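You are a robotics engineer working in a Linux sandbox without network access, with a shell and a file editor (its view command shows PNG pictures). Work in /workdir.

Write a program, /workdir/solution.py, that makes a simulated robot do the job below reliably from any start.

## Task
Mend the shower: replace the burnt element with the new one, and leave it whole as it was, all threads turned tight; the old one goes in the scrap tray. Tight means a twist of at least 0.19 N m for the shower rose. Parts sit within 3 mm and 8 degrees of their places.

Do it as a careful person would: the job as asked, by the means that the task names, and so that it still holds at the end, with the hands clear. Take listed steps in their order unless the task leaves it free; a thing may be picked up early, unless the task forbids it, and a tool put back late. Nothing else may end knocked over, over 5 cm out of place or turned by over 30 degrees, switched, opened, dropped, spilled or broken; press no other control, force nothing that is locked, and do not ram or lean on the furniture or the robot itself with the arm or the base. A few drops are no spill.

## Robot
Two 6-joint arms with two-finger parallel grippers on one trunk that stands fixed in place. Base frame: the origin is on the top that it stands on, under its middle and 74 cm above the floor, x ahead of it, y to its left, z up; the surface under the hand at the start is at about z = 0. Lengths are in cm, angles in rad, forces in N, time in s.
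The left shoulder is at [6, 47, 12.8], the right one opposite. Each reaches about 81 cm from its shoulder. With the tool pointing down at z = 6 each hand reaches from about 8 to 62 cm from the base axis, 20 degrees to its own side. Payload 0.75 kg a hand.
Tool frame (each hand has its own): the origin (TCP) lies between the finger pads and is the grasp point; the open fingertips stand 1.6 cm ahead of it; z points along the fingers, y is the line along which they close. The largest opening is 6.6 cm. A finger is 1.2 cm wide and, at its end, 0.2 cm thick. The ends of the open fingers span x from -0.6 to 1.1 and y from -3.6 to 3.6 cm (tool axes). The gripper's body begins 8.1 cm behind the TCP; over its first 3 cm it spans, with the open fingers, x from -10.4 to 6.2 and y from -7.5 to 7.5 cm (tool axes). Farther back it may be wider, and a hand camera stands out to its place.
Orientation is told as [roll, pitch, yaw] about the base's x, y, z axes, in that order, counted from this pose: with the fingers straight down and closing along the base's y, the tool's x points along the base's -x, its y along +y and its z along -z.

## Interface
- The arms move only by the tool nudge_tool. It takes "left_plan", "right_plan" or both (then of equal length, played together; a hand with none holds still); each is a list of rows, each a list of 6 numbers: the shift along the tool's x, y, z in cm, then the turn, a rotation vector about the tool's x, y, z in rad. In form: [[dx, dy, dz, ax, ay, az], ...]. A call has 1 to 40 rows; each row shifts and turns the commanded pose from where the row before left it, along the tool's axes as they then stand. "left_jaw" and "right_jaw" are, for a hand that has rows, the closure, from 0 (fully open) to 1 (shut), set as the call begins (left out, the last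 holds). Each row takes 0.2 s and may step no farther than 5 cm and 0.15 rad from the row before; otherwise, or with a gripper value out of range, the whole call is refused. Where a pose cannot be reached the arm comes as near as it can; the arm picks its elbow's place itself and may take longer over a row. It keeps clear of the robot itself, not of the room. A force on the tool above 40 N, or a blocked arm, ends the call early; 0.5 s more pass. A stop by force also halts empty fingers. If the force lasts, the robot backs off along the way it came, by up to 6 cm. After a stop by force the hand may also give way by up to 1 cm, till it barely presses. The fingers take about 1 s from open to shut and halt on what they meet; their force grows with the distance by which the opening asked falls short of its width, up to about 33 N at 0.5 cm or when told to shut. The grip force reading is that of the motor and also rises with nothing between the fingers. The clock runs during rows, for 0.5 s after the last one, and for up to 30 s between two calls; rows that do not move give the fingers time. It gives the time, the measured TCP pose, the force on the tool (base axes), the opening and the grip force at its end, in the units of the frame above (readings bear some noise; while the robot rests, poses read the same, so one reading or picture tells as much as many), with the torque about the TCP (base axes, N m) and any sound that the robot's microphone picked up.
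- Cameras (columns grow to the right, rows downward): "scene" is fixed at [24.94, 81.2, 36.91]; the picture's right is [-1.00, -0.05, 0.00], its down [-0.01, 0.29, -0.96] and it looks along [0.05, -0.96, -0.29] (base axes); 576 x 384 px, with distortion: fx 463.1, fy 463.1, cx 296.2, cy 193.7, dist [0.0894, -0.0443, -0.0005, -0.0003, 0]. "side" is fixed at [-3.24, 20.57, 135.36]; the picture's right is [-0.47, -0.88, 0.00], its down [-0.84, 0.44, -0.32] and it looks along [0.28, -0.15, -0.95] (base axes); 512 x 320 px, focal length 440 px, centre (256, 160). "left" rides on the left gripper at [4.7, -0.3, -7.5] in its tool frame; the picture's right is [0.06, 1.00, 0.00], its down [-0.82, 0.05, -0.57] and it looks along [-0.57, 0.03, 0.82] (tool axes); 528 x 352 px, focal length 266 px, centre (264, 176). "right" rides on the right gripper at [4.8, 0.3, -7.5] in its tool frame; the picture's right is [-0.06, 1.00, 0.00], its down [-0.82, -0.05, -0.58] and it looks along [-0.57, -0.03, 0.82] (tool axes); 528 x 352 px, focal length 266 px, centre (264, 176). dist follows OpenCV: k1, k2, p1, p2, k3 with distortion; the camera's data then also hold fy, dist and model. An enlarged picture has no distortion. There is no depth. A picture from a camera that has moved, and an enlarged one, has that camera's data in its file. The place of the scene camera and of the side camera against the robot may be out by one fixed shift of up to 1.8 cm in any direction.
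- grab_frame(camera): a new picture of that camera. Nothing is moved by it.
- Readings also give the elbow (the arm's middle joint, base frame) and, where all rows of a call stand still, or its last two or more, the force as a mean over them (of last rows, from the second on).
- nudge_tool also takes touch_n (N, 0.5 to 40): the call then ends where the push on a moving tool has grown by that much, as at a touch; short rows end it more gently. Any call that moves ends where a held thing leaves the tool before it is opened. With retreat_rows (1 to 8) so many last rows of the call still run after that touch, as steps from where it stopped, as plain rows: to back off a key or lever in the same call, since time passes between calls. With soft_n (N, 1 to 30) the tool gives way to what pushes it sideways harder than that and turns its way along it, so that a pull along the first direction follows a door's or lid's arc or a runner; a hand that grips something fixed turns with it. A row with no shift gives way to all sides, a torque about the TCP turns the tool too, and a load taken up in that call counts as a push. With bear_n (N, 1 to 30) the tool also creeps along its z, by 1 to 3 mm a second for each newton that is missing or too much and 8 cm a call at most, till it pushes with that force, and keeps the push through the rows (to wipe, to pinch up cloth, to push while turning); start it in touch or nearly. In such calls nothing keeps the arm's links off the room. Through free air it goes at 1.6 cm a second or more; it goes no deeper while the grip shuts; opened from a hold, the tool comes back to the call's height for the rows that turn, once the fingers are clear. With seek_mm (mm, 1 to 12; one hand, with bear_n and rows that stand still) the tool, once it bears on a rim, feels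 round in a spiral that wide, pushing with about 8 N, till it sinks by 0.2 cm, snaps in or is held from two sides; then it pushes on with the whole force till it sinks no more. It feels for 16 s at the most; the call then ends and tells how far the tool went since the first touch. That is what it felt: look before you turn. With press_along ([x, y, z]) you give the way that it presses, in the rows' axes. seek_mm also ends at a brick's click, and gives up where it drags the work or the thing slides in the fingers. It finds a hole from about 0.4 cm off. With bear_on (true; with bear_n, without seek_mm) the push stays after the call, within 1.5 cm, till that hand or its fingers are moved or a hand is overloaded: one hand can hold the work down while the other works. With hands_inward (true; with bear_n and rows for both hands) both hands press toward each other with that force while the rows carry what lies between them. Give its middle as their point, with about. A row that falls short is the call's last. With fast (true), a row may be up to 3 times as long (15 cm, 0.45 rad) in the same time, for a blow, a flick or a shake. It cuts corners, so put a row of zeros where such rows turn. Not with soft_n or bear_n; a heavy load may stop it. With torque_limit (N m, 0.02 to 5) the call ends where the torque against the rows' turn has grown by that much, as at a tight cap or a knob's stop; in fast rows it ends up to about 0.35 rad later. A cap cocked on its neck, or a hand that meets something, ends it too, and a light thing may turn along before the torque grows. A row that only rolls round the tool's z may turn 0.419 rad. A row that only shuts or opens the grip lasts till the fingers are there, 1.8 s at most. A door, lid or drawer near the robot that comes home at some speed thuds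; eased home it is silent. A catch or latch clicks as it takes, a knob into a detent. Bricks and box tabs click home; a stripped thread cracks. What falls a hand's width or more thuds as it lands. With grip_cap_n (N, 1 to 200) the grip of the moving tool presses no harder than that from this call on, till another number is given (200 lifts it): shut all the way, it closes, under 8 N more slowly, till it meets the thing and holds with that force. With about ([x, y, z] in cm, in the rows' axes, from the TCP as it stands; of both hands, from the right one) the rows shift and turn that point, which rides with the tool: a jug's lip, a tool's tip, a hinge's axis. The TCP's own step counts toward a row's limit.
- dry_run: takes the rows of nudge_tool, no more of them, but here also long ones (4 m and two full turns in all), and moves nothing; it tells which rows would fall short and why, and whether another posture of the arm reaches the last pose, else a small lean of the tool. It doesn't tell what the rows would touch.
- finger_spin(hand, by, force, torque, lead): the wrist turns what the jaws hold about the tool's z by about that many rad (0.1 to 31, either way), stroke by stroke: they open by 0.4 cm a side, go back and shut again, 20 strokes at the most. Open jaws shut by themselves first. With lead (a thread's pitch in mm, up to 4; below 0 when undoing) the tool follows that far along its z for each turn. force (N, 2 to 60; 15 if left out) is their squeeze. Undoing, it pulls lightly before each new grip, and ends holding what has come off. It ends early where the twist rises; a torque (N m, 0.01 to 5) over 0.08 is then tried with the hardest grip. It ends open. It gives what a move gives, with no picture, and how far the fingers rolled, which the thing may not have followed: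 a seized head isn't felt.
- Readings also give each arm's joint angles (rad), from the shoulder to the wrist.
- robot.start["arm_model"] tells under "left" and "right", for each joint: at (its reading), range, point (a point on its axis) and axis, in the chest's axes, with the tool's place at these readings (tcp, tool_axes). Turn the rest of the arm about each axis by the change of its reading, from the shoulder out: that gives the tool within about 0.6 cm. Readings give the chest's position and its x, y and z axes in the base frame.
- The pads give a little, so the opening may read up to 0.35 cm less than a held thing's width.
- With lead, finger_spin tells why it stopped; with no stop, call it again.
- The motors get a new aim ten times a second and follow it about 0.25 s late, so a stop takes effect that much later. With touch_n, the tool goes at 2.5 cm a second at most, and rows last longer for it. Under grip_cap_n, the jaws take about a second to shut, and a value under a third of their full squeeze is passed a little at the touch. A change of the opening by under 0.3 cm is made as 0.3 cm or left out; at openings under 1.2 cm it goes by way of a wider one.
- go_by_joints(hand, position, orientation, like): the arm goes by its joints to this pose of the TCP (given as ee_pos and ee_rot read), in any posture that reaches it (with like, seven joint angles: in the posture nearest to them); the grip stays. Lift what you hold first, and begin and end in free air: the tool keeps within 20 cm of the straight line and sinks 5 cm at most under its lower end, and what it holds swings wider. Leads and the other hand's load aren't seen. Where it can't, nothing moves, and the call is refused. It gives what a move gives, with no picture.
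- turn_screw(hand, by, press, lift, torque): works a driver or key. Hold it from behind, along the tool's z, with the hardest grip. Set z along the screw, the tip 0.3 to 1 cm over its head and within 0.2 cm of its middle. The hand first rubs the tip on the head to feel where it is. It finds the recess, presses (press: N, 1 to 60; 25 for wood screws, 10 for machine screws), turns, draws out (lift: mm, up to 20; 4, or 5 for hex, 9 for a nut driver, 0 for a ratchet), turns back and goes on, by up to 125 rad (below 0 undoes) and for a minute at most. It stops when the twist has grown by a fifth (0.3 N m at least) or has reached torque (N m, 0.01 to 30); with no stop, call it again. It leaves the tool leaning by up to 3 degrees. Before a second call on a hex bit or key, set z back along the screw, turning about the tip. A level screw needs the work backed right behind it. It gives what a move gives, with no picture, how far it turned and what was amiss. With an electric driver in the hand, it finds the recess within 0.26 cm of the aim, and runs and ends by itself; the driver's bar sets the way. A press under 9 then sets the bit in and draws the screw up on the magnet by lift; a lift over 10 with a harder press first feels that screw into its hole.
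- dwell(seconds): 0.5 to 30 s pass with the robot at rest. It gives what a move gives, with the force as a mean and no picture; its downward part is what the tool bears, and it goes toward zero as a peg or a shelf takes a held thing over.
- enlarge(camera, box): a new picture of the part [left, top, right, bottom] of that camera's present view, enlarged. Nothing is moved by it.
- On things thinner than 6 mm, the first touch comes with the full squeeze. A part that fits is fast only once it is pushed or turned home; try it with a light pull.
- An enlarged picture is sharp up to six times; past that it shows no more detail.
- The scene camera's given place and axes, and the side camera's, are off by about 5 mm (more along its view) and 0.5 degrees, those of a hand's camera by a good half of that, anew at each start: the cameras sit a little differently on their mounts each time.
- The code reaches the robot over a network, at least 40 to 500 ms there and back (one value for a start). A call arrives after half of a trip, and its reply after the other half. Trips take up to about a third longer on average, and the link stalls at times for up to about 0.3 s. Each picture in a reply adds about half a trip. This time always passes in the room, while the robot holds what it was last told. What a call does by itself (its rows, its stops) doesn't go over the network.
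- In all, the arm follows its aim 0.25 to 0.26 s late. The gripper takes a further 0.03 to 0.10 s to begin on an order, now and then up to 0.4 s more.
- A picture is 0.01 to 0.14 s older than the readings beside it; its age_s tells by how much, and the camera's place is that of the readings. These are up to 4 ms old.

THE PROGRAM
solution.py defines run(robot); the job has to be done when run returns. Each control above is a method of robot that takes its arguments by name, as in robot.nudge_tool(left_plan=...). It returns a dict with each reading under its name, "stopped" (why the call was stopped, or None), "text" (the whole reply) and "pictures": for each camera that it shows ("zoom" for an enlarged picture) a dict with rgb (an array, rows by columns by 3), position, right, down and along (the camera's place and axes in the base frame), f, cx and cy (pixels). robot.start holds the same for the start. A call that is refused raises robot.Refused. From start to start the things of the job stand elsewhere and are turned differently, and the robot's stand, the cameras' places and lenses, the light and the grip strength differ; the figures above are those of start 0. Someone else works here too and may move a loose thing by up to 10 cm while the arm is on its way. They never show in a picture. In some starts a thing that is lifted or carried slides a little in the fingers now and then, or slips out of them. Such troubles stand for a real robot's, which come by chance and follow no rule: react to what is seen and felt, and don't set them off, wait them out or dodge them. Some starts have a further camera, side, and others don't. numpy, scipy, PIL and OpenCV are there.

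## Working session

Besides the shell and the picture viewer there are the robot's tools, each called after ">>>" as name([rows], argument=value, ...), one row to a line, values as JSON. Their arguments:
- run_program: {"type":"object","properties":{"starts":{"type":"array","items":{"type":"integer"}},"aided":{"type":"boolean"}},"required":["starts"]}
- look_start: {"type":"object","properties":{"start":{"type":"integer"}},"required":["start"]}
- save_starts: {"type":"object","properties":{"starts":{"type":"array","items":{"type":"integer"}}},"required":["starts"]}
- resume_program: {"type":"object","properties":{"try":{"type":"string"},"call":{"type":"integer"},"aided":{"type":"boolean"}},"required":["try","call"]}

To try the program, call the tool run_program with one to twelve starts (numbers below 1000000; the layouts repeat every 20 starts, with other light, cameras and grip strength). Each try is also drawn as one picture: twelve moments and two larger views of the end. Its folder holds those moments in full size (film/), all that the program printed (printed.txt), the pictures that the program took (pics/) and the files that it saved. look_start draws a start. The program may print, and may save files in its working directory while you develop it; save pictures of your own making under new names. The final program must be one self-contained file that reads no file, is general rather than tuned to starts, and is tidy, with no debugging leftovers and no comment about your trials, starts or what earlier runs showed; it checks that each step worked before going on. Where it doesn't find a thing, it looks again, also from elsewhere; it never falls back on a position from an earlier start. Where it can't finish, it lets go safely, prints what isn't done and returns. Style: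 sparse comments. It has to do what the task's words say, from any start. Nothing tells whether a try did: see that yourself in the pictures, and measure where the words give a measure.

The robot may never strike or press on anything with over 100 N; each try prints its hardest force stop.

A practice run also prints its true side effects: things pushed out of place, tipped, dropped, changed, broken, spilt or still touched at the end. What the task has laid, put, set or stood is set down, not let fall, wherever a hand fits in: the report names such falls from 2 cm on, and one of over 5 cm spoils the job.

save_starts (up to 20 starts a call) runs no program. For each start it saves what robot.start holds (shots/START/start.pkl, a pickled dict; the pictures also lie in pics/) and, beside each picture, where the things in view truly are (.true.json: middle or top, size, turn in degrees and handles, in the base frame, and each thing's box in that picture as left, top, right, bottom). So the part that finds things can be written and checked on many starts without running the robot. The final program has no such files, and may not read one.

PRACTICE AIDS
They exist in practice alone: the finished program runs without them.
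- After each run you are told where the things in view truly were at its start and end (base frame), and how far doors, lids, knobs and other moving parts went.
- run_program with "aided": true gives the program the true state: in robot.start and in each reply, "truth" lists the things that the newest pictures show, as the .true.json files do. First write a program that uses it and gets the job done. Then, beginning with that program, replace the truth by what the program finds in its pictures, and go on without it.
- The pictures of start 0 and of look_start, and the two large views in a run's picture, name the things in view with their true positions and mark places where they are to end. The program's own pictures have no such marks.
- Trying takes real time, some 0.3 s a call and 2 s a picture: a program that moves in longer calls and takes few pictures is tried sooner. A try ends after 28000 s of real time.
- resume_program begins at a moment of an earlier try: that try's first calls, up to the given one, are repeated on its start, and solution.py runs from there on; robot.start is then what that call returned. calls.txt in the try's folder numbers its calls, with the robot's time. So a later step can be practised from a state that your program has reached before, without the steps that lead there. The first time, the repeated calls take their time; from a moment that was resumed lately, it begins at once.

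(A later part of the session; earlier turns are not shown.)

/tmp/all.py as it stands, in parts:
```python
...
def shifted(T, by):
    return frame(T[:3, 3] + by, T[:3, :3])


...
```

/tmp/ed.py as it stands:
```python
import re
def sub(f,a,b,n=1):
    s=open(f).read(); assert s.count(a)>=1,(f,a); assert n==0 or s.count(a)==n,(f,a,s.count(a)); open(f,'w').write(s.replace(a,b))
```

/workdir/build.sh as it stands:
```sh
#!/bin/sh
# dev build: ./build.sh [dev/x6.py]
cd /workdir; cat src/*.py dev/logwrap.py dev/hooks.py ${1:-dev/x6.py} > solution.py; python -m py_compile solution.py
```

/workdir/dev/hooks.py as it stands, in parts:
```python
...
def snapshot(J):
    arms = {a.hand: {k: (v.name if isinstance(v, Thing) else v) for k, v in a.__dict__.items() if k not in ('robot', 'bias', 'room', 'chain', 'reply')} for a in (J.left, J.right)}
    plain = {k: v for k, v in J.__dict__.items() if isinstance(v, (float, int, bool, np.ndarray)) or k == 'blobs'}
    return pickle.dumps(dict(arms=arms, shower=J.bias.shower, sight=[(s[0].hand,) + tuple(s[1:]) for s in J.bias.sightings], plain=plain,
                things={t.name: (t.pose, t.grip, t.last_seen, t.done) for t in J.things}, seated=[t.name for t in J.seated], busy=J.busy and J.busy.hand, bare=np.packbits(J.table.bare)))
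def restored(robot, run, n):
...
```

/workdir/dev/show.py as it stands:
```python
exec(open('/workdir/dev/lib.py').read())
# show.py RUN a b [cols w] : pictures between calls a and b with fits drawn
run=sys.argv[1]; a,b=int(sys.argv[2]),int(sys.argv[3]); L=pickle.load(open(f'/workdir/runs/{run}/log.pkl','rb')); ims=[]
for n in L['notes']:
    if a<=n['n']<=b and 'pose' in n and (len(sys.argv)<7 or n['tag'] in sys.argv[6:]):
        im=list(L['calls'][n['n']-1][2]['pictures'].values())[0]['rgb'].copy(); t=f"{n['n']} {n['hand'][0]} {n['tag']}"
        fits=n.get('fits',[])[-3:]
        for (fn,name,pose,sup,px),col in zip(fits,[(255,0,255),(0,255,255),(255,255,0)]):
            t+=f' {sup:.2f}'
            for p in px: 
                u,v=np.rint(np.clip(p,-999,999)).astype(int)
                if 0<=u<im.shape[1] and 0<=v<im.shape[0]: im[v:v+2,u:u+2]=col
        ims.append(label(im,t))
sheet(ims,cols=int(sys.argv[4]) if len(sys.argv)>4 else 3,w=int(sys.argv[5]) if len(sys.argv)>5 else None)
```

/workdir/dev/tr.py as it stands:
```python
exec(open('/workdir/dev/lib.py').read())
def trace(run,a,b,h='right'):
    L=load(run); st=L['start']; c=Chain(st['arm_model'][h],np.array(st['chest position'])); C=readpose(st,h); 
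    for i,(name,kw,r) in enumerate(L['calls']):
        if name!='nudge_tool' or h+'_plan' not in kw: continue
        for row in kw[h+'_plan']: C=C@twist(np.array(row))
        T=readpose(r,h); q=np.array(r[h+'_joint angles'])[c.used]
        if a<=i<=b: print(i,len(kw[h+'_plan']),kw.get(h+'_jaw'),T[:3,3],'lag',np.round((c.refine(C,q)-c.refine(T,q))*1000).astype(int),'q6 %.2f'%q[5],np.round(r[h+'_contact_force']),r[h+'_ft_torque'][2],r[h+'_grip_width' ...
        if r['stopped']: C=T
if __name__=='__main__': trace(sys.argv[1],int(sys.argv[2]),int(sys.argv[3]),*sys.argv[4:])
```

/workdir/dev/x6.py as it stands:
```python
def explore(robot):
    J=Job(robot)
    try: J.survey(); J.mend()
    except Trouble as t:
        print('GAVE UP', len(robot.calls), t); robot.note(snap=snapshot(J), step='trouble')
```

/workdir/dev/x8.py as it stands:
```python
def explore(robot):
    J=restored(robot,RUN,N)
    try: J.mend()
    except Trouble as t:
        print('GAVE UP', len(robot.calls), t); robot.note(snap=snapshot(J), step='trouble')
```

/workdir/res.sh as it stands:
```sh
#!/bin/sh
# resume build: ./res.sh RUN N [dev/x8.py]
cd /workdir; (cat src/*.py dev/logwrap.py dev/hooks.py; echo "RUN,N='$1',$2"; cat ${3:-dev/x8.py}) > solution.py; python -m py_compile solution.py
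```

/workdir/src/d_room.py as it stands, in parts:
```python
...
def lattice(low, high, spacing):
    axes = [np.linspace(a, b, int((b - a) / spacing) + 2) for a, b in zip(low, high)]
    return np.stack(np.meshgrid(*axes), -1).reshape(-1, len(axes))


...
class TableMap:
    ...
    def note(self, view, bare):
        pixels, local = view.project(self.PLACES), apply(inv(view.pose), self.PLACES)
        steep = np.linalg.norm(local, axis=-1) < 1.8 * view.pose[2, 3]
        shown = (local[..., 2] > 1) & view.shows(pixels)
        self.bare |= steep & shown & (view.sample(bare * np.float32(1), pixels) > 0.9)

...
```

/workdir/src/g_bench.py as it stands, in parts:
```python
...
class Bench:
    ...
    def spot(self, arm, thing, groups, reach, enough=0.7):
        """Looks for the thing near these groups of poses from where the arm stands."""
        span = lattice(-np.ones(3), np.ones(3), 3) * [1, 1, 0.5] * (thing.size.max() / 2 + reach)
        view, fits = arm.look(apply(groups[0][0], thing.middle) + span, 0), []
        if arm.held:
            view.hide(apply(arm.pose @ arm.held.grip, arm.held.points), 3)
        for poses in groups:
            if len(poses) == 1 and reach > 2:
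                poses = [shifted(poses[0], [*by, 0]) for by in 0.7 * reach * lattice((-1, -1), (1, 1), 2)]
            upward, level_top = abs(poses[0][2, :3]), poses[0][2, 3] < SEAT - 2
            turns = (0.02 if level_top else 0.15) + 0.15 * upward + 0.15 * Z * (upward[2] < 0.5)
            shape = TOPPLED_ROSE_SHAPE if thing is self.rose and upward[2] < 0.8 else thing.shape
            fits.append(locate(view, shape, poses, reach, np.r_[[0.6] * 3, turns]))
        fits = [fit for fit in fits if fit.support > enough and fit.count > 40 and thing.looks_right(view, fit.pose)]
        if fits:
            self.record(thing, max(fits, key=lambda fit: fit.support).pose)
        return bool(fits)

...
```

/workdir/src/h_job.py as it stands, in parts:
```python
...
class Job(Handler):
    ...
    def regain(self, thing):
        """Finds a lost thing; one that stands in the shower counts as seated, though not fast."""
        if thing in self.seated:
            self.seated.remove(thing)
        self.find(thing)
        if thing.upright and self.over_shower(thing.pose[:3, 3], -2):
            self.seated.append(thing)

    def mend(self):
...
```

View /workdir/pics/m.png

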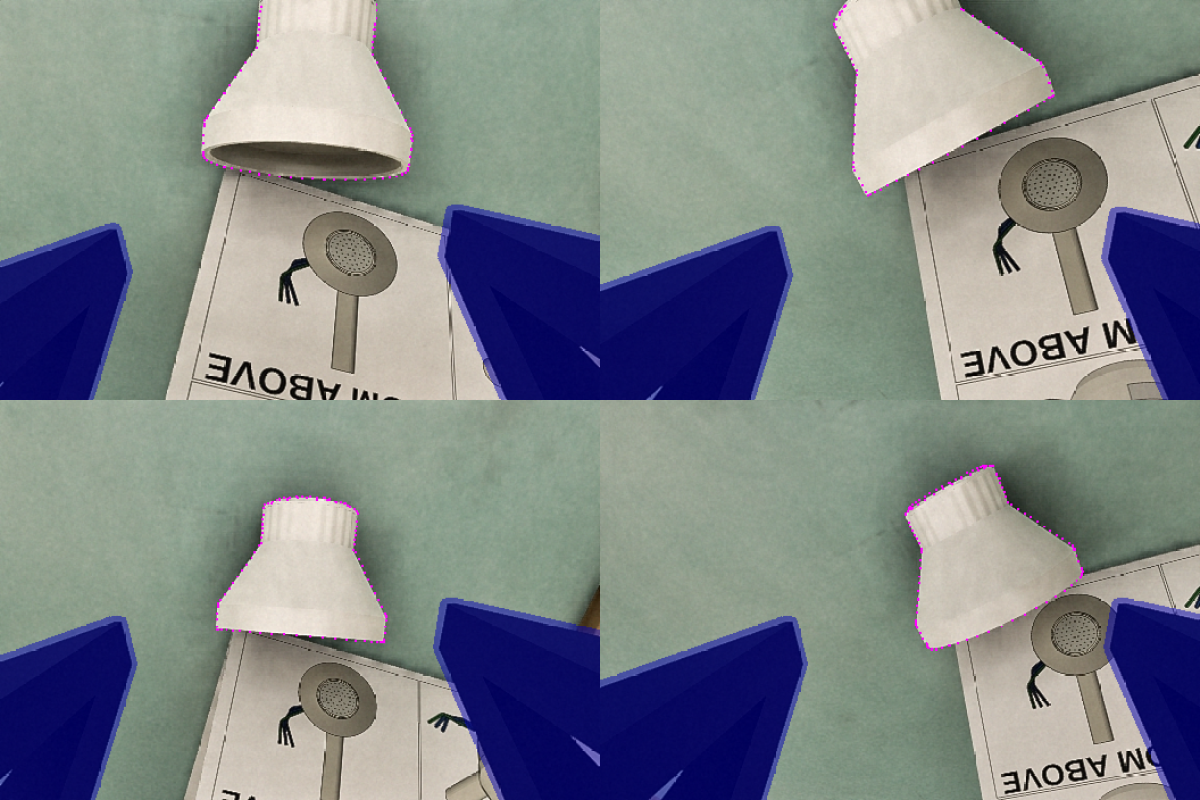

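```bash
cd /workdir; cat > /tmp/e3.py <<'E'
import sys; sys.path.insert(0,'/tmp')
from ed import sub
g='src/g_bench.py'
sub(g,"""            if len(poses) == 1 and reach > 2:
                poses = [shifted(poses[0], [*by, 0]) for by in 0.7 * reach * lattice((-1, -1), (1, 1), 2)]
""","""            if (thing.round or len(poses) == 1) and reach > 2:
                shifts = 0.7 * reach * lattice((-1, -1), (1, 1), 2)
                poses = [shifted(pose, [*by, 0]) for pose in poses for by in shifts]
""")
E
python /tmp/e3.py; cat > dev/x10.py <<'E'
def explore(robot):
    J=restored(robot,RUN,N)
    try:
        for t in J.things:
            if t.pose is None and t.last_seen is not None and t not in (J.left.held, J.right.held): J.regain(t)
        J.mend()
    except Trouble as t:
        print('GAVE UP', len(robot.calls), t); robot.note(snap=snapshot(J), step='trouble')
TRIES = 2
E
./res.sh 036_start300 388 dev/x10.py; sed -n 386,392p runs/036_start300/calls.txt | cut -c1-150
```

```text
386 584.4 s nudge_tool
387 585.7 s nudge_tool
388 587.8 s nudge_tool
389 589.4 s nudge_tool
390 589.6 s enlarge
391 592.1 s nudge_tool
392 592.3 s enlarge
```

>>> resume_program(try="036_start300", call=388, aided=true)

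```text
start 300: the program ran to its end; ended at 931 s after 188 calls; force stops 0; side effects: none; picture: runs/038_start300/film.png
truly, at the start (base frame, cm): new element middle [22.0, -1.0, 1.0], turned 143.0 degrees; shower rose middle [36.5, -10.0, 11.1], turned -90.0 degrees; shower scrap top [36.5, 23.0, 0.4], turned -90.0 degrees; slotted block middle [35.0, 7.0, 0.8], turned -90.0 degrees; scrap tray middle [36.5, 23.0, 1.5], turned -90.0 degrees; shower leaflet middle [62.1, -23.1, 13.3], turned -100.0 degrees
truly, at the end (base frame, cm): new element middle [36.5, -10.0, 10.5], turned 88.0 degrees; shower rose middle [36.5, -10.0, 11.1], turned -106.0 degrees; burnt element middle [36.6, 23.7, 1.4], turned -131.0 degrees; shower scrap top [36.5, 23.0, 0.4], turned -90.0 degrees; scrap tray middle [36.5, 23.0, 1.5], turned -90.0 degrees; slotted block middle [35.0, 7.0, 0.8], turned -90.0 degrees; shower leaflet middle [62.3, -23.1, 13.3], turned -100.0 degrees
real 313 s
```

```bash
cd /workdir; ./res.sh 036_start302 334 dev/x10.py
```

```text
(no output)
```

>>> resume_program(try="036_start302", call=334, aided=true)

```text
start 302: the program ran to its end; ended at 947 s after 134 calls; force stops 0; side effects: none; picture: runs/039_start302/film.png
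truly, at the start (base frame, cm): new element middle [21.1, -10.2, 1.0], turned 51.0 degrees; shower rose middle [36.5, -15.0, 11.1], turned -90.0 degrees; shower scrap top [36.5, 18.0, 0.4], turned -90.0 degrees; slotted block middle [35.0, 2.0, 0.8], turned -90.0 degrees; scrap tray middle [36.5, 18.0, 1.5], turned -90.0 degrees; shower leaflet middle [65.7, -21.7, 13.3], turned -88.0 degrees
truly, at the end (base frame, cm): new element middle [36.5, -15.0, 10.5], turned 90.0 degrees; shower rose middle [36.5, -15.0, 11.1], turned 115.0 degrees; burnt element middle [37.4, 18.3, 1.4], turned -137.0 degrees; shower scrap top [36.6, 18.1, 0.4], turned -90.0 degrees; scrap tray middle [36.6, 18.1, 1.5], turned -90.0 degrees; slotted block middle [35.0, 2.0, 0.8], turned -90.0 degrees; shower leaflet middle [65.7, -21.7, 13.3], turned -88.0 degrees
trouble: lost the rose 336
real 307 s
```

```bash
cd /workdir; ./res.sh 036_start307 220 dev/x10.py
```

```text
(no output)
```

>>> resume_program(try="036_start307", call=220, aided=true)

```text
start 307: the program ran to its end; ended at 878 s after 301 calls; force stops 0; side effects: none; picture: runs/040_start307/film.png
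truly, at the start (base frame, cm): new element middle [42.3, 4.9, 1.0], turned -92.0 degrees; shower rose middle [36.5, -15.0, 11.1], turned -90.0 degrees; shower scrap top [36.5, 18.0, 0.4], turned -90.0 degrees; slotted block middle [35.0, 2.0, 0.8], turned -90.0 degrees; scrap tray middle [36.5, 18.0, 1.5], turned -90.0 degrees; shower leaflet middle [62.0, -11.8, 13.3], turned -95.0 degrees
truly, at the end (base frame, cm): new element middle [36.5, -15.0, 10.5], turned 90.0 degrees; shower rose middle [36.5, -15.0, 11.1], turned 89.0 degrees; burnt element middle [36.7, 18.5, 1.4], turned -136.0 degrees; shower scrap top [36.5, 18.0, 0.4], turned -90.0 degrees; scrap tray middle [36.5, 18.0, 1.5], turned -90.0 degrees; slotted block middle [35.0, 2.0, 0.8], turned -90.0 degrees; shower leaflet middle [62.0, -11.8, 13.3], turned -95.0 degrees
real 465 s
```

```bash
cd /workdir; rm -rf keep/src_040; cp -r src keep/src_040; grep -c . runs/039_start302/trace.txt; sed -n 1,22p runs/039_start302/trace.txt | cut -c1-150; python dev/show.py 039_start302 335 345 2 600 spot
```

```text
53
334 > free_hands
334 > put_rose_back
334 > stand_up rose
334 > pick_lying right rose 
334 > take right rose  
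336 spot rose sup 0.52 n 67 at [ 42.51 -24.89   5.27] off [-0.146 -0.223 -0.116  0.006 -0.082 -0.024]
336 TROUBLE lost the rose
336 > free_hands
336 > regain rose
336 > find rose
336 > inspect rose  
338 spot rose sup 0.21 n 140 at [ 43.61 -26.18   0.93] off 
338 spot rose sup 0.87 n 103 at [ 42.18 -24.27   5.02] off 
339 < inspect 1.0 
339 > put_rose_back
339 > stand_up rose
339 > pick_lying right rose 
339 > take right rose  
341 spot rose sup 0.57 n 61 at [ 41.88 -24.56   5.11] off [-0.307 -0.287  0.088  0.002 -0.016  0.01 ]
356 > check_grip right
357 check_grip rose sup 0.74 n 31 at [ 41.83 -24.53   9.24] off [ 0.03   0.141 -0.045  0.012  0.003 -0.004]
357 < check_grip 1.0 [ 6.261  0.062  1.356  2.41  -0.065 -1.948]
```

View /workdir/pics/m.png

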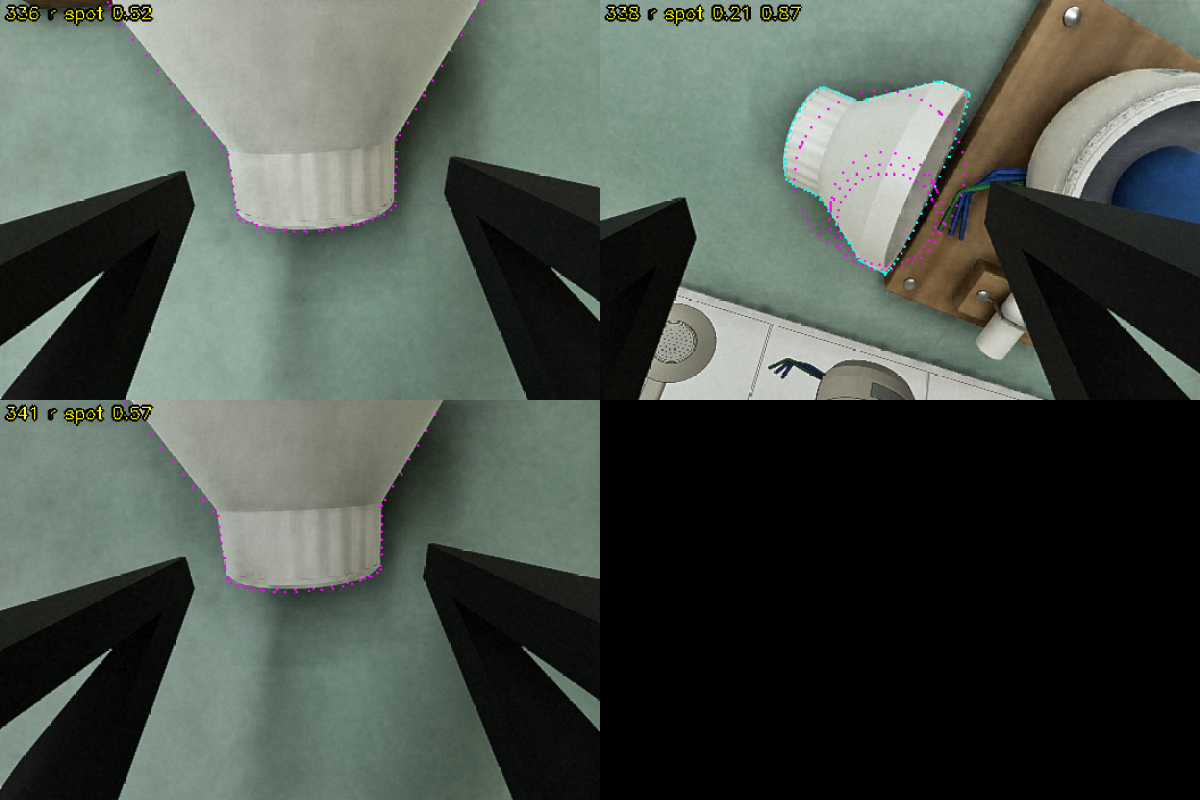

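```bash
cd /workdir; ./build.sh; df -h /workdir | tail -1; du -sh runs
```

```text
/dev/vda        252G  9.1G   73G  12% /
7.6G	runs
```

>>> run_program(starts=[506,507,508,509,510,511,512,513,514,515,516,519], aided=true)

```text
start 506: the program ran to its end; ended at 696 s after 419 calls; force stops 0; side effects: none; picture: runs/041_start506/film.png
truly, at the start (base frame, cm): new element middle [20.6, -7.5, 1.0], turned 35.0 degrees; shower rose middle [36.5, -15.0, 11.1], turned -90.0 degrees; shower scrap top [36.5, 18.0, 0.4], turned -90.0 degrees; slotted block middle [35.0, 2.0, 0.8], turned -90.0 degrees; scrap tray middle [36.5, 18.0, 1.5], turned -90.0 degrees; shower leaflet middle [61.2, -24.0, 13.3], turned -103.0 degrees
truly, at the end (base frame, cm): new element middle [36.5, -15.0, 10.5], turned 91.0 degrees; shower rose middle [36.5, -15.0, 11.1], turned 140.0 degrees; burnt element middle [36.1, 17.7, 1.6], turned 143.0 degrees; shower scrap top [36.5, 18.0, 0.4], turned -90.0 degrees; scrap tray middle [36.5, 18.0, 1.5], turned -90.0 degrees; shower leaflet middle [61.2, -24.0, 13.3], turned -103.0 degrees; slotted block middle [35.0, 2.0, 0.8], turned -90.0 degrees
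real 648 s

start 507: the program ran to its end; ended at 677 s after 373 calls; force stops 0; side effects: none; picture: runs/041_start507/film.png
truly, at the start (base frame, cm): new element middle [42.3, 4.9, 1.0], turned -92.0 degrees; shower rose middle [36.5, -15.0, 11.1], turned -90.0 degrees; shower scrap top [36.5, 18.0, 0.4], turned -90.0 degrees; slotted block middle [35.0, 2.0, 0.8], turned -90.0 degrees; scrap tray middle [36.5, 18.0, 1.5], turned -90.0 degrees; shower leaflet middle [62.0, -11.8, 13.3], turned -95.0 degrees
truly, at the end (base frame, cm): new element middle [36.5, -15.0, 10.5], turned 91.0 degrees; shower rose middle [36.5, -15.0, 11.1], turned 69.0 degrees; burnt element middle [37.1, 18.4, 1.4], turned -135.0 degrees; shower scrap top [36.6, 18.0, 0.4], turned -90.0 degrees; scrap tray middle [36.6, 18.0, 1.5], turned -90.0 degrees; slotted block middle [35.0, 2.0, 0.8], turned -90.0 degrees
real 625 s

start 508: the program ran to its end; ended at 703 s after 445 calls; force stops 0; side effects: none; picture: runs/041_start508/film.png
truly, at the start (base frame, cm): new element middle [45.8, 1.1, 1.0], turned 77.0 degrees; shower rose middle [36.5, -15.0, 11.1], turned -90.0 degrees; shower scrap top [36.5, 18.0, 0.4], turned -90.0 degrees; slotted block middle [35.0, 2.0, 0.8], turned -90.0 degrees; shower leaflet middle [63.3, -21.2, 13.3], turned -95.0 degrees; scrap tray middle [36.5, 18.0, 1.5], turned -90.0 degrees
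truly, at the end (base frame, cm): new element middle [36.5, -15.0, 10.5], turned 90.0 degrees; shower rose middle [36.5, -15.0, 11.1], turned 58.0 degrees; burnt element middle [36.0, 18.0, 1.6], turned 139.0 degrees; shower scrap top [36.5, 18.0, 0.4], turned -90.0 degrees; scrap tray middle [36.5, 18.0, 1.5], turned -90.0 degrees; slotted block middle [35.0, 2.0, 0.8], turned -90.0 degrees; shower leaflet middle [63.3, -21.2, 13.3], turned -95.0 degrees
real 672 s

start 509: the program ran to its end; ended at 768 s after 516 calls; force stops 0; side effects: none; picture: runs/041_start509/film.png
truly, at the start (base frame, cm): new element middle [35.0, -5.0, 1.0], turned 99.0 degrees; shower rose middle [36.5, -15.0, 11.1], turned -90.0 degrees; shower scrap top [36.5, 18.0, 0.4], turned -90.0 degrees; slotted block middle [35.0, 2.0, 0.8], turned -90.0 degrees; scrap tray middle [36.5, 18.0, 1.5], turned -90.0 degrees; shower leaflet middle [62.8, -19.8, 13.3], turned -86.0 degrees
truly, at the end (base frame, cm): new element middle [36.5, -15.0, 10.5], turned 90.0 degrees; shower rose middle [36.5, -15.0, 11.1], turned 95.0 degrees; burnt element middle [37.2, 18.6, 1.4], turned -143.0 degrees; shower scrap top [36.5, 18.0, 0.4], turned -90.0 degrees; scrap tray middle [36.5, 18.0, 1.5], turned -90.0 degrees; slotted block middle [35.0, 2.0, 0.8], turned -90.0 degrees; shower leaflet middle [62.8, -19.8, 13.3], turned -86.0 degrees
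trouble: lost the new element 277
trouble: lost the cup 342
real 740 s

start 510: the program ran to its end; ended at 685 s after 426 calls; force stops 0; side effects: none; picture: runs/041_start510/film.png
truly, at the start (base frame, cm): new element middle [16.1, -8.9, 1.0], turned 127.0 degrees; shower rose middle [31.5, -10.0, 11.1], turned -90.0 degrees; shower scrap top [31.5, 23.0, 0.4], turned -90.0 degrees; slotted block middle [30.0, 7.0, 0.8], turned -90.0 degrees; scrap tray middle [31.5, 23.0, 1.5], turned -90.0 degrees; shower leaflet middle [56.6, -14.6, 13.3], turned -98.0 degrees
truly, at the end (base frame, cm): new element middle [31.5, -10.0, 10.5], turned 89.0 degrees; shower rose middle [31.5, -10.0, 11.1], turned 86.0 degrees; burnt element middle [31.8, 22.3, 1.6], turned 137.0 degrees; shower scrap top [31.5, 23.0, 0.4], turned -90.0 degrees; scrap tray middle [31.5, 23.0, 1.5], turned -90.0 degrees; slotted block middle [30.0, 7.0, 0.8], turned -90.0 degrees; shower leaflet middle [56.6, -14.6, 13.3], turned -98.0 degrees
real 650 s

start 511: the program ran to its end; ended at 691 s after 441 calls; force stops 0; side effects: none; picture: runs/041_start511/film.png
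truly, at the start (base frame, cm): new element middle [17.3, -9.3, 1.0], turned 96.0 degrees; shower rose middle [36.5, -15.0, 11.1], turned -90.0 degrees; shower scrap top [36.5, 18.0, 0.4], turned -90.0 degrees; slotted block middle [35.0, 2.0, 0.8], turned -90.0 degrees; scrap tray middle [36.5, 18.0, 1.5], turned -90.0 degrees; shower leaflet middle [64.2, -16.0, 13.3], turned -93.0 degrees
truly, at the end (base frame, cm): new element middle [36.5, -15.0, 10.5], turned 90.0 degrees; heating cup middle [36.5, -15.0, 10.7], turned -92.0 degrees; shower rose middle [36.5, -15.0, 11.1], turned 52.0 degrees; burnt element middle [37.3, 18.2, 1.4], turned -141.0 degrees; shower scrap top [36.5, 18.0, 0.4], turned -90.0 degrees; scrap tray middle [36.5, 18.0, 1.5], turned -90.0 degrees; slotted block middle [35.0, 2.0, 0.8], turned -90.0 degrees
trouble: lost the new element 218
real 661 s

start 512: the program ran to its end; ended at 819 s after 525 calls; force stops 1, the hardest at 40 N; side effects: none; picture: runs/041_start512/film.png
truly, at the start (base frame, cm): new element middle [26.9, 2.1, 1.0], turned 38.0 degrees; shower rose middle [36.5, -10.0, 11.1], turned -90.0 degrees; shower scrap top [36.5, 23.0, 0.4], turned -90.0 degrees; slotted block middle [35.0, 7.0, 0.8], turned -90.0 degrees; scrap tray middle [36.5, 23.0, 1.5], turned -90.0 degrees; shower leaflet middle [63.5, -13.7, 13.3], turned -100.0 degrees
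truly, at the end (base frame, cm): new element middle [36.5, -10.0, 10.5], turned 92.0 degrees; shower rose middle [36.5, -10.0, 11.1], turned -125.0 degrees; burnt element middle [36.6, 24.0, 1.4], turned -131.0 degrees; shower scrap top [36.5, 23.0, 0.4], turned -90.0 degrees; scrap tray middle [36.5, 23.0, 1.5], turned -90.0 degrees; slotted block middle [35.0, 7.0, 0.8], turned -90.0 degrees
trouble: lost the rose 90
trouble: lost the rose 114
real 770 s

start 513: the program ran to its end; ended at 789 s after 422 calls; force stops 0; side effects: none; picture: runs/041_start513/film.png
truly, at the start (base frame, cm): new element middle [25.4, 0.1, 1.0], turned 127.0 degrees; shower rose middle [36.5, -15.0, 11.1], turned -90.0 degrees; shower scrap top [36.5, 18.0, 0.4], turned -90.0 degrees; slotted block middle [35.0, 2.0, 0.8], turned -90.0 degrees; scrap tray middle [36.5, 18.0, 1.5], turned -90.0 degrees; shower leaflet middle [64.3, -5.1, 13.3], turned -86.0 degrees
truly, at the end (base frame, cm): new element middle [36.5, -15.0, 10.5], turned 89.0 degrees; heating cup middle [36.5, -15.0, 10.7], turned -91.0 degrees; shower rose middle [36.5, -15.0, 11.1], turned 70.0 degrees; burnt element middle [36.7, 18.7, 1.4], turned -137.0 degrees; shower scrap top [36.5, 18.0, 0.4], turned -90.0 degrees; scrap tray middle [36.5, 18.0, 1.5], turned -90.0 degrees; slotted block middle [35.0, 2.0, 0.8], turned -90.0 degrees
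real 744 s

start 514: the program ran to its end; ended at 627 s after 377 calls; force stops 0; side effects: none; picture: runs/041_start514/film.png
truly, at the start (base frame, cm): new element middle [12.2, -5.7, 1.0], turned 169.0 degrees; shower rose middle [26.5, -5.0, 11.1], turned -90.0 degrees; shower scrap top [26.5, 28.0, 0.4], turned -90.0 degrees; slotted block middle [25.0, 12.0, 0.8], turned -90.0 degrees; scrap tray middle [26.5, 28.0, 1.5], turned -90.0 degrees; shower leaflet middle [55.5, -1.6, 13.3], turned -90.0 degrees
truly, at the end (base frame, cm): new element middle [26.5, -5.0, 10.5], turned 90.0 degrees; shower rose middle [26.5, -5.0, 11.1], turned -3.0 degrees; burnt element middle [26.8, 27.3, 1.6], turned 140.0 degrees; shower scrap top [26.5, 28.0, 0.4], turned -90.0 degrees; scrap tray middle [26.5, 28.0, 1.5], turned -90.0 degrees; slotted block middle [25.0, 12.0, 0.8], turned -90.0 degrees
real 612 s

start 515: the program ran to its end; ended at 722 s after 474 calls; force stops 0; side effects: none; picture: runs/041_start515/film.png
truly, at the start (base frame, cm): new element middle [48.3, 6.3, 1.0], turned -73.0 degrees; shower rose middle [36.5, -15.0, 11.1], turned -90.0 degrees; shower scrap top [36.5, 18.0, 0.4], turned -90.0 degrees; slotted block middle [35.0, 2.0, 0.8], turned -90.0 degrees; scrap tray middle [36.5, 18.0, 1.5], turned -90.0 degrees; shower leaflet middle [64.8, -13.6, 13.3], turned -85.0 degrees
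truly, at the end (base frame, cm): new element middle [36.5, -15.0, 10.5], turned -90.0 degrees; shower rose middle [36.5, -15.0, 11.1], turned 94.0 degrees; burnt element middle [37.1, 18.5, 1.4], turned -133.0 degrees; shower scrap top [36.5, 18.0, 0.4], turned -90.0 degrees; scrap tray middle [36.5, 18.0, 1.5], turned -90.0 degrees; slotted block middle [35.0, 2.0, 0.8], turned -90.0 degrees
real 674 s

start 516: the program ran to its end; ended at 731 s after 436 calls; force stops 0; side effects: none; picture: runs/041_start516/film.png
truly, at the start (base frame, cm): new element middle [34.4, -5.5, 1.0], turned 100.0 degrees; shower rose middle [36.5, -15.0, 11.1], turned -90.0 degrees; shower scrap top [36.5, 18.0, 0.4], turned -90.0 degrees; slotted block middle [35.0, 2.0, 0.8], turned -90.0 degrees; scrap tray middle [36.5, 18.0, 1.5], turned -90.0 degrees; shower leaflet middle [66.6, -17.4, 13.3], turned -88.0 degrees
truly, at the end (base frame, cm): new element middle [36.5, -15.0, 10.5], turned 91.0 degrees; shower rose middle [36.5, -15.0, 11.1], turned 93.0 degrees; burnt element middle [37.2, 18.5, 1.4], turned -138.0 degrees; shower scrap top [36.5, 18.0, 0.4], turned -90.0 degrees; scrap tray middle [36.5, 18.0, 1.5], turned -90.0 degrees; slotted block middle [35.0, 2.0, 0.8], turned -90.0 degrees
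real 692 s

start 519: the program ran to its end; ended at 734 s after 443 calls; force stops 0; side effects: none; picture: runs/041_start519/film.png
truly, at the start (base frame, cm): new element middle [29.1, 1.4, 1.0], turned -1.0 degrees; shower rose middle [36.5, -5.0, 11.1], turned -90.0 degrees; shower scrap top [36.5, 28.0, 0.4], turned -90.0 degrees; slotted block middle [35.0, 12.0, 0.8], turned -90.0 degrees; scrap tray middle [36.5, 28.0, 1.5], turned -90.0 degrees; shower leaflet middle [61.5, 1.8, 13.3], turned -84.0 degrees
truly, at the end (base frame, cm): new element middle [36.5, -5.0, 10.5], turned 91.0 degrees; shower rose middle [36.5, -5.0, 11.1], turned 53.0 degrees; shower scrap top [36.5, 28.0, 0.4], turned -90.0 degrees; scrap tray middle [36.5, 28.0, 1.5], turned -90.0 degrees; slotted block middle [35.0, 12.0, 0.8], turned -90.0 degrees
real 712 s
```

```bash
cd /workdir; awk '$1>=60 && $1<=150' runs/041_start512/trace.txt | cut -c1-190; echo; awk '$1>=255 && $1<=290 || $1>=335 && $1<=350' runs/041_start509/trace.txt | cut -c1-170
```

```text
64 > grip_rose right 
72 > grip_rose right 
79 > pull right 
81 < pull 1.0 
84 > check_grip right
85 check_grip rose sup 0.57 n 88 at [ 36.24 -10.34  10.5 ] off [ 0.301  0.383  0.032  0.039 -0.027 -0.   ]
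85 check_grip rose sup 0.51 n 87 at [ 36.53 -10.03  10.4 ] off 
85 < check_grip 1.0 [-0.424  0.019  6.851  2.435  1.931  0.051]
90 !! right stopped in row 1 (right hand): the held thing left the tool; the commanded pose is now the measured one  [-2.3 -3.2 -3.6] 0.0
90 TROUBLE lost the rose
90 > free_hands
90 > let_go right 
96 > regain rose
96 > find rose
96 > inspect rose  
98 spot rose sup 0.64 n 140 at [ 36.17 -10.59   7.94] off 
98 spot rose sup 0.31 n 89 at [ 33.99 -12.88  13.76] off 
98 spot rose sup 0.27 n 106 at [37.89 -8.22 12.84] off 
98 spot rose sup 0.44 n 64 at [ 35.95 -12.93  14.9 ] off 
100 spot rose sup 0.88 n 139 at [ 36.24 -10.58   8.13] off 
100 spot rose sup 0.58 n 65 at [ 34.07 -12.59  13.84] off 
100 spot rose sup 0.34 n 128 at [35.32 -8.17 10.84] off 
100 spot rose sup 0.45 n 60 at [ 34.08 -12.66  13.98] off 
101 < inspect 1.0 
101 > take_rose_off
103 see_shower  sup 0.73 n 161 at [ 36.19 -10.45   0.55] off [ 0.01   0.07   0.552  0.003 -0.001 -0.004]
108 see_shower  sup 0.73 n 137 at [ 36.21 -10.5    0.38] off [ 0.029  0.024  0.384  0.003 -0.002  0.004]
108 > grip_rose right 
114 !! right stopped in row 13 (right hand): the held thing left the tool; the commanded pose is now the measured one  [0.9 2.5 1.5] 0.0
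114 TROUBLE lost the rose
114 > free_hands
114 > let_go right 
120 > regain rose
120 > find rose
120 > inspect rose  
122 spot rose sup 0.81 n 144 at [ 36.15 -10.64   7.72] off 
122 spot rose sup 0.32 n 84 at [ 34.56 -13.02  13.3 ] off 
122 spot rose sup 0.36 n 107 at [40.31 -9.14 13.38] off 
122 spot rose sup 0.37 n 63 at [ 35.1  -12.87  13.86] off 
123 < inspect 1.0 
123 > take_rose_off
125 see_shower  sup 0.73 n 155 at [ 36.15 -10.56   0.13] off [-0.032 -0.033  0.127  0.001 -0.     0.   ]
130 see_shower  sup 0.71 n 137 at [ 36.17 -10.52   0.17] off [-0.011 -0.     0.166  0.001 -0.002  0.006]
130 > grip_rose right 
135 > pull right 
137 < pull 1.0 
139 > check_grip right
140 check_grip rose sup 0.42 n 95 at [ 36.35 -10.51  10.39] off [ 0.17   0.051 -0.34  -0.003 -0.015 -0.   ]
140 check_grip rose sup 0.31 n 93 at [ 35.03 -11.77  11.01] off 
140 < check_grip 0.0 [ 0.018 -0.012  6.888 -2.446 -1.969 -0.001]
146 > park right
146 > set_down right 
147 > check_grip right
148 check_grip rose sup 0.48 n 97 at [ 35.25 -29.86   2.36] off [ 0.305  0.361 -0.495  0.027 -0.031 -0.   ]
148 check_grip rose sup 0.45 n 94 at [ 35.26 -29.8    2.41] off 
148 < check_grip 0.0 [ 0.018 -0.012  6.888 -2.446 -1.969 -0.001]

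261 > measure right 
261 > check_grip right
262 check_grip new element sup 0.71 n 83 at [ 36.02 -14.82   9.96] off [-0.052  0.011  0.038 -0.004 -0.023  0.007]
262 < check_grip 1.0 [ 2.293 -0.004  3.521  2.762 -0.255 -1.301]
263 see_shower  sup 0.90 n 107 at [ 36.04 -14.74  -0.02] off [-0.026  0.004 -0.024  0.001  0.002  0.   ]
263 < measure [-0.033 -0.071  1.207 -0.001 -0.023  0.012] 
266 > measure right 
266 > check_grip right
267 check_grip new element sup 0.63 n 89 at [ 36.23 -14.72   9.29] off [ 0.062 -0.006 -0.065  0.01   0.046  0.024]
267 check_grip new element sup 0.58 n 92 at [ 36.   -14.68   9.39] off 
267 < check_grip 1.0 [ 2.303  0.001  3.611  2.714 -0.282 -1.358]
268 see_shower  sup 0.92 n 111 at [ 36.02 -14.72   0.  ] off [-0.04   0.025  0.003  0.001  0.003  0.   ]
268 < measure [0.173 0.012 0.508 0.014 0.046 0.022] 
271 > force right  
277 !! right stopped in row 5 (right hand): the held thing left the tool; the commanded pose is now the measured one  [-1.1 -0.6  0.7] 0.0
277 TROUBLE lost the new element
277 > free_hands
277 > let_go right 
283 > regain new element
283 > find new element
283 > inspect new element  
285 spot new element sup 0.89 n 65 at [ 36.01 -14.71   9.2 ] off 
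285 spot new element sup 0.53 n 104 at [ 35.19 -15.56   9.62] off 
285 spot new element sup 0.42 n 111 at [ 37.91 -19.08   7.87] off 
285 spot new element sup 0.48 n 106 at [ 39.55 -14.27  11.08] off 
286 < inspect 1.0 
286 > fit_new
286 > take right new element  
288 see_shower  sup 0.75 n 163 at [ 36.01 -14.68   0.  ] off [-0.054  0.066  0.004  0.003  0.003 -0.   ]
340 > put_cup_back
340 > stand_up cup
340 > take right cup 
342 spot cup sup 0.05 n 144 at [ 23.96 -33.08   0.93] off [0.452 1.202 0.874 0.001 0.001 0.   ]
342 TROUBLE lost the cup
342 > free_hands
342 > regain cup
342 > find cup
342 > inspect cup  
344 spot cup sup 0.62 n 65 at [ 19.23 -26.27   1.49] off 
344 spot cup sup 0.46 n 84 at [ 23.41 -25.21   4.75] off 
346 spot cup sup 0.16 n 146 at [ 30.97 -29.34   3.24] off 
346 spot cup sup 0.37 n 118 at [ 20.83 -26.57   2.59] off 
346 < inspect 0.0 
346 > sweep 
```

View /workdir/runs/041_start519/film.png

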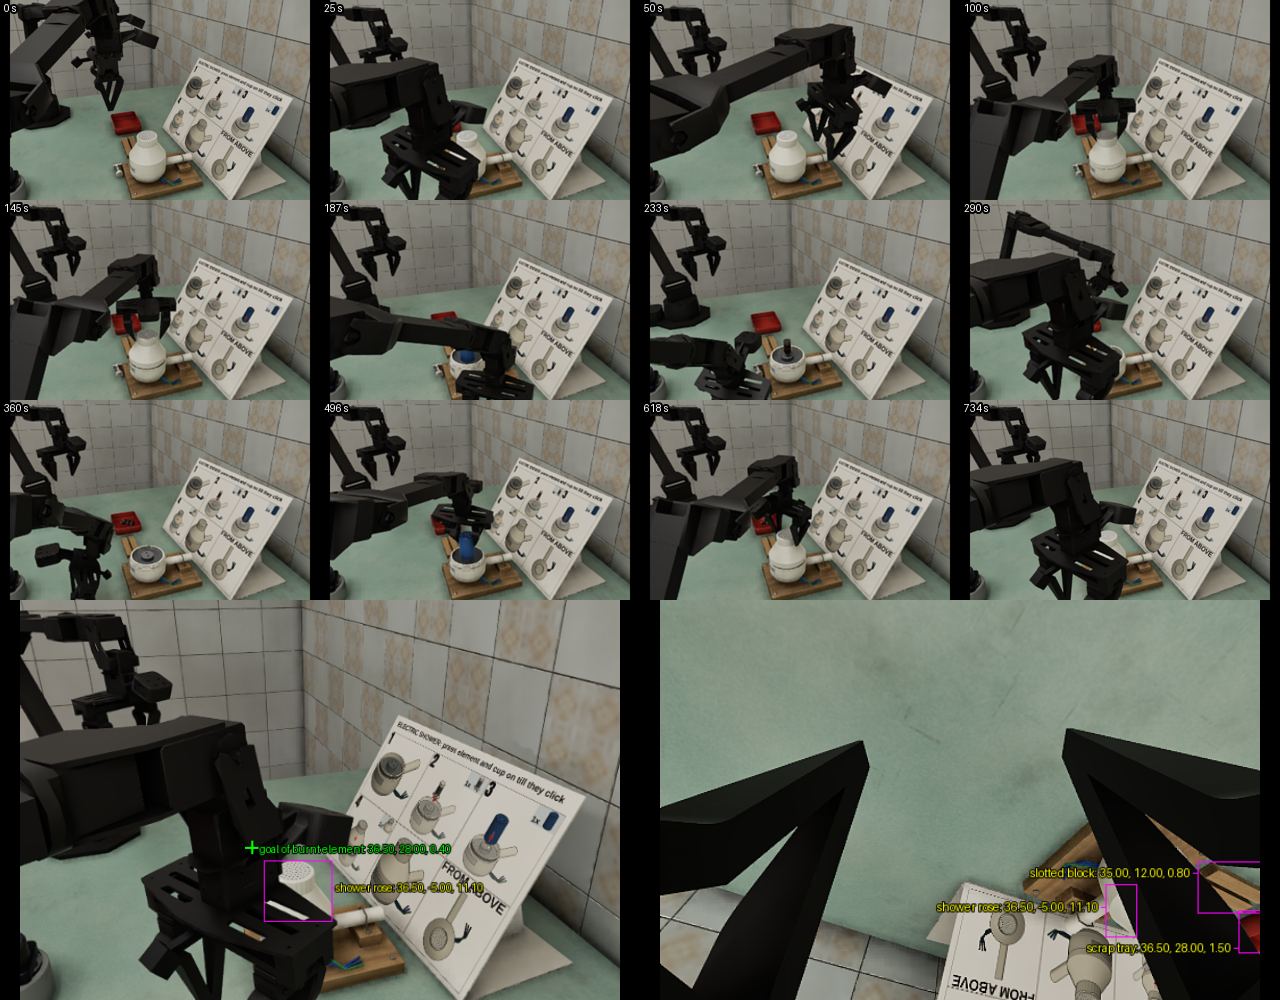

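```bash
cd /workdir; python dev/tr.py 041_start512 76 91 | cut -c1-200; python dev/tr.py 041_start512 103 115 | cut -c1-200; python dev/tr.py 041_start512 126 156 | cut -c1-200; grep '!!' runs/041_start512/trace.txt | cut -c1-200; python dev/show.py 041_start512 84 149 3 440
```

```text
76 6 1.0 [36.08 -9.23 14.99] lag [ 3  9 -5 -6 -6  1] q6 2.71 [-5. -8.  1.] 0.01 5.4  
77 40 None [36.16 -9.17 15.1 ] lag [ 2  9  0 -3 -7 -6] q6 -2.69 [-2. -3.  7.] -0.11 5.37  
78 1 None [36.15 -9.17 15.1 ] lag [ 2  9 -1 -3 -7 -1] q6 -2.70 [-1. -2.  7.] -0.06 5.37  
79 5 None [36.1  -9.19 15.28] lag [  2 -11 -10  -4   3   3] q6 -2.70 [-6. -9. -8.] 0.03 5.37  
80 3 None [36.09 -9.2  15.76] lag [  2 -15  -5  -5  -3   4] q6 -2.70 [-6. -9. -8.] 0.02 5.37  
81 3 None [35.98 -9.23 16.44] lag [ -1 -24  -6  -1   0   4] q6 -2.70 [-2. -2. -8.] -0.04 5.37  
82 3 None [36.01 -9.28 17.1 ] lag [ -1 -30  -7   1   1   3] q6 -2.70 [-1. -1. -9.] -0.02 5.37  
83 22 None [36.04 -9.28 17.4 ] lag [  1 -28  -1  -3  -4  10] q6 0.00 [ -4.  -5. -10.] 0.03 5.37  
85 3 None [36.05 -9.28 18.58] lag [  2 -27   1  -7  -5  12] q6 0.00 [ -4.  -6. -11.] 0.01 5.37  
86 3 None [36.06 -9.33 19.14] lag [  3 -26 -13  -4   6   8] q6 0.01 [ -2.  -3. -11.] 0.05 5.37  
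87 4 None [36.09 -9.17 20.55] lag [ 2  6 -7  2  3  4] q6 0.01 [-14. -19. -11.] 0.01 5.37  
88 3 None [36.05 -9.18 21.37] lag [  1  10 -12   0   6   4] q6 0.01 [-16. -18. -11.] 0.0 5.07  
89 3 None [36.02 -9.14 21.4 ] lag [  1  19 -48 -11  36  11] q6 0.01 [-2. -3. -4.] 0.03 0.0  stopped in row 1 (right hand): the held thing left the tool; the commanded pose is now the measured one
90 3 1.0 [36.02 -9.13 21.41] lag [ 0  0  1  0 -1  0] q6 0.01 [-3. -2. -2.] 0.0 0.0  
91 3 None [35.93 -9.15 22.95] lag [ -1   8 -13  -2   4   3] q6 0.01 [-14. -16. -12.] -0.03 0.0  
103 3 None [36.   -9.39 18.22] lag [-1 15  9 -1 -5  0] q6 0.01 [3. 4. 7.] -0.02 6.6  
104 3 None [36.07 -9.26 17.07] lag [ 1 16  5 -3 -1  4] q6 0.01 [3. 4. 7.] 0.03 6.6  
105 3 None [36.12 -9.13 16.07] lag [-1 14  9  1 -4  0] q6 0.02 [4. 3. 7.] 0.07 6.6  
106 3 None [36.15 -9.16 15.13] lag [-5 18  3  7 -1 -3] q6 0.02 [1. 4. 7.] -0.04 6.6  
108 22 None [36.26 -9.23 14.55] lag [-1  5  5  3 -5  4] q6 2.70 [-14. -17.  -7.] 0.04 6.6  
109 3 None [36.19 -9.11 15.01] lag [  1 -25   1  -2  -2   3] q6 2.70 [-2. -4. -9.] 0.0 6.6  
110 3 None [36.19 -9.1  15.06] lag [ -1 -36  16  -1 -11  -2] q6 2.70 [ 9. 11. -1.] 0.02 6.6  
111 3 None [36.22 -9.17 15.53] lag [ -2 -32  15   1  -6  -2] q6 2.70 [16. 20.  5.] -0.02 6.6  
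112 6 1.0 [36.11 -9.12 15.53] lag [ -2 -27   6  -3   3  -1] q6 2.70 [16. 20.  4.] 0.01 5.37  
113 40 None [33.03 -7.43 15.62] lag [ -52  -22   -1  -56  -14 2468] q6 1.11 [1. 2. 2.] 0.02 0.0  stopped in row 13 (right hand): the held thing left the tool; the commanded pose is now the measured on
114 3 1.0 [33.03 -7.43 15.62] lag [0 0 0 0 0 0] q6 1.11 [2. 2. 1.] 0.05 0.0  
115 3 None [33.05 -7.47 16.95] lag [ -4   2 -11   1   0  -3] q6 1.12 [-12. -13.  -8.] 0.0 0.0  
126 3 None [36.12 -9.11 16.79] lag [ 4  8 -5 -5  2  2] q6 0.01 [4. 5. 5.] 0.04 6.6  
127 3 None [36.23 -9.15 15.93] lag [  5 -20  -1  -4   0  -1] q6 0.01 [16. 18.  5.] 0.06 6.6  
128 3 None [36.22 -9.12 15.28] lag [  5 -22   3  -2  -4  -5] q6 0.01 [16. 20.  4.] 0.05 6.6  
130 22 None [36.06 -9.05 15.37] lag [  0 -20   2   1  -4   2] q6 2.70 [ 4.  6. -2.] 0.02 6.6  
131 3 None [36.1  -9.19 15.42] lag [ -4 -18 -13   6   6 -10] q6 2.70 [-2. -2. -9.] 0.04 6.6  
132 6 1.0 [36.08 -9.19 15.6 ] lag [ -2 -17  -8   1   0  -8] q6 2.69 [ 6.  8. -0.] -0.03 5.38  
133 40 None [36.23 -9.28 15.86] lag [  2 -14  -6   0  -1  -9] q6 -2.70 [-3. -3. -6.] -0.05 5.37  
134 1 None [36.22 -9.29 15.89] lag [  2 -14  -3  -1  -4  -8] q6 -2.70 [-4. -4. -7.] -0.04 5.37  
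135 3 None [36.17 -9.33 16.4 ] lag [  2 -16  -6  -2  -6  -5] q6 -2.70 [ -6.  -6. -10.] 0.02 5.37  
136 3 None [36.15 -9.36 16.9 ] lag [  2 -15 -10  -2  -2  -3] q6 -2.70 [-5. -6. -9.] -0.04 5.37  
137 3 None [36.04 -9.3  17.62] lag [  6 -15 -19  -8   5   6] q6 -2.70 [ -2.  -4. -10.] -0.03 5.37  
138 22 None [36.16 -9.15 18.1 ] lag [  2 -14  -4   0   0   3] q6 0.00 [7. 8. 1.] 0.06 5.37  
140 3 None [36.12 -9.2  19.14] lag [  2 -13  -6   1  -3   2] q6 0.01 [ -7.  -8. -11.] 0.07 5.37  
141 3 None [36.06 -9.26 20.01] lag [  2 -12 -10   2  -4   3] q6 0.01 [ -6.  -8. -10.] 0.03 5.37  
142 3 None [36.09 -9.15 20.86] lag [  1  13 -13   2   3  -1] q6 0.01 [-14. -17.  -9.] -0.01 5.37  
143 3 None [36.17 -9.08 21.66] lag [ 0  7 -3  1 -5 -5] q6 0.01 [-16. -19. -12.] 0.01 5.37  
144 3 None [36.08 -9.2  22.46] lag [ -1   9 -17   1   2  -5] q6 0.01 [-13. -16. -12.] 0.02 5.37  
145 3 None [36.16 -9.14 23.6 ] lag [ -2  16 -14   3   2  -1] q6 0.01 [-17. -19. -14.] -0.01 5.37  
146 13 None [ 35.39 -29.05  10.06] lag [ 3 23 -4 -9 -3  4] q6 -0.35 [1. 1. 5.] 0.01 5.37  
148 3 None [ 35.39 -29.12   9.23] lag [ 5 23 -7 -9  2  3] q6 -0.35 [2. 3. 6.] 0.02 5.37  
149 3 None [ 35.42 -29.13   8.47] lag [  9  21  -4 -15  -1  11] q6 -0.35 [1. 1. 7.] 0.01 5.37  
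150 3 None [ 35.35 -29.09   7.71] lag [  7  19  -1 -14  -4   9] q6 -0.34 [ 3. -0.  6.] 0.01 5.37  
151 3 None [ 35.42 -29.08   7.44] lag [  4  30   7 -14 -11   8] q6 -0.34 [ 3.  3. 22.] 0.12 5.37  
152 3 None [ 35.42 -29.09   7.47] lag [  6   9  -8 -11  -1   8] q6 -0.34 [-1.  0.  1.] -0.05 5.37  
153 3 0.0 [ 35.43 -29.08   7.48] lag [  7  10  -8 -12   1   9] q6 -0.34 [-2. -1. -1.] -0.04 6.57  
154 3 None [ 35.32 -29.18   8.4 ] lag [  6  -9 -19 -11   5  11] q6 -0.34 [  0.  -0. -11.] 0.0 6.57  
155 4 None [ 35.44 -29.03   9.68] lag [  4 -11 -19  -4   8   2] q6 -0.33 [  1.   0. -10.] 0.05 6.57  
156 3 None [ 35.28 -29.09  10.83] lag [  3  -8 -23  -6  10   4] q6 -0.34 [-2.  1. -9.] 0.02 6.57  
90 !! right stopped in row 1 (right hand): the held thing left the tool; the commanded pose is now the measured one  [-2.3 -3.2 -3.6] 0.0
114 !! right stopped in row 13 (right hand): the held thing left the tool; the commanded pose is now the measured one  [0.9 2.5 1.5] 0.0
171 !! right  pop [-1.6 -3.3 -7.9] 4.06
212 !! left  pop [  7.4 -11.6  -0.5] 1.77
274 !! right stopped in row 4 (right hand): the force on the tool passed its limit at 40 N (the readings are from after the  [ -6.2 -22.7  -4.7] 3.38
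357 !! right  snap [ 8.1 11.  11.8] 1.79
422 !! right  snap [10.7 11.8 20.1] 4.06
500 !! right stopped in row 34 (right hand): the torque grew by the amount asked; the commanded pose is now the measured on  [-1.8 -3.1  0. ] 5.36
```

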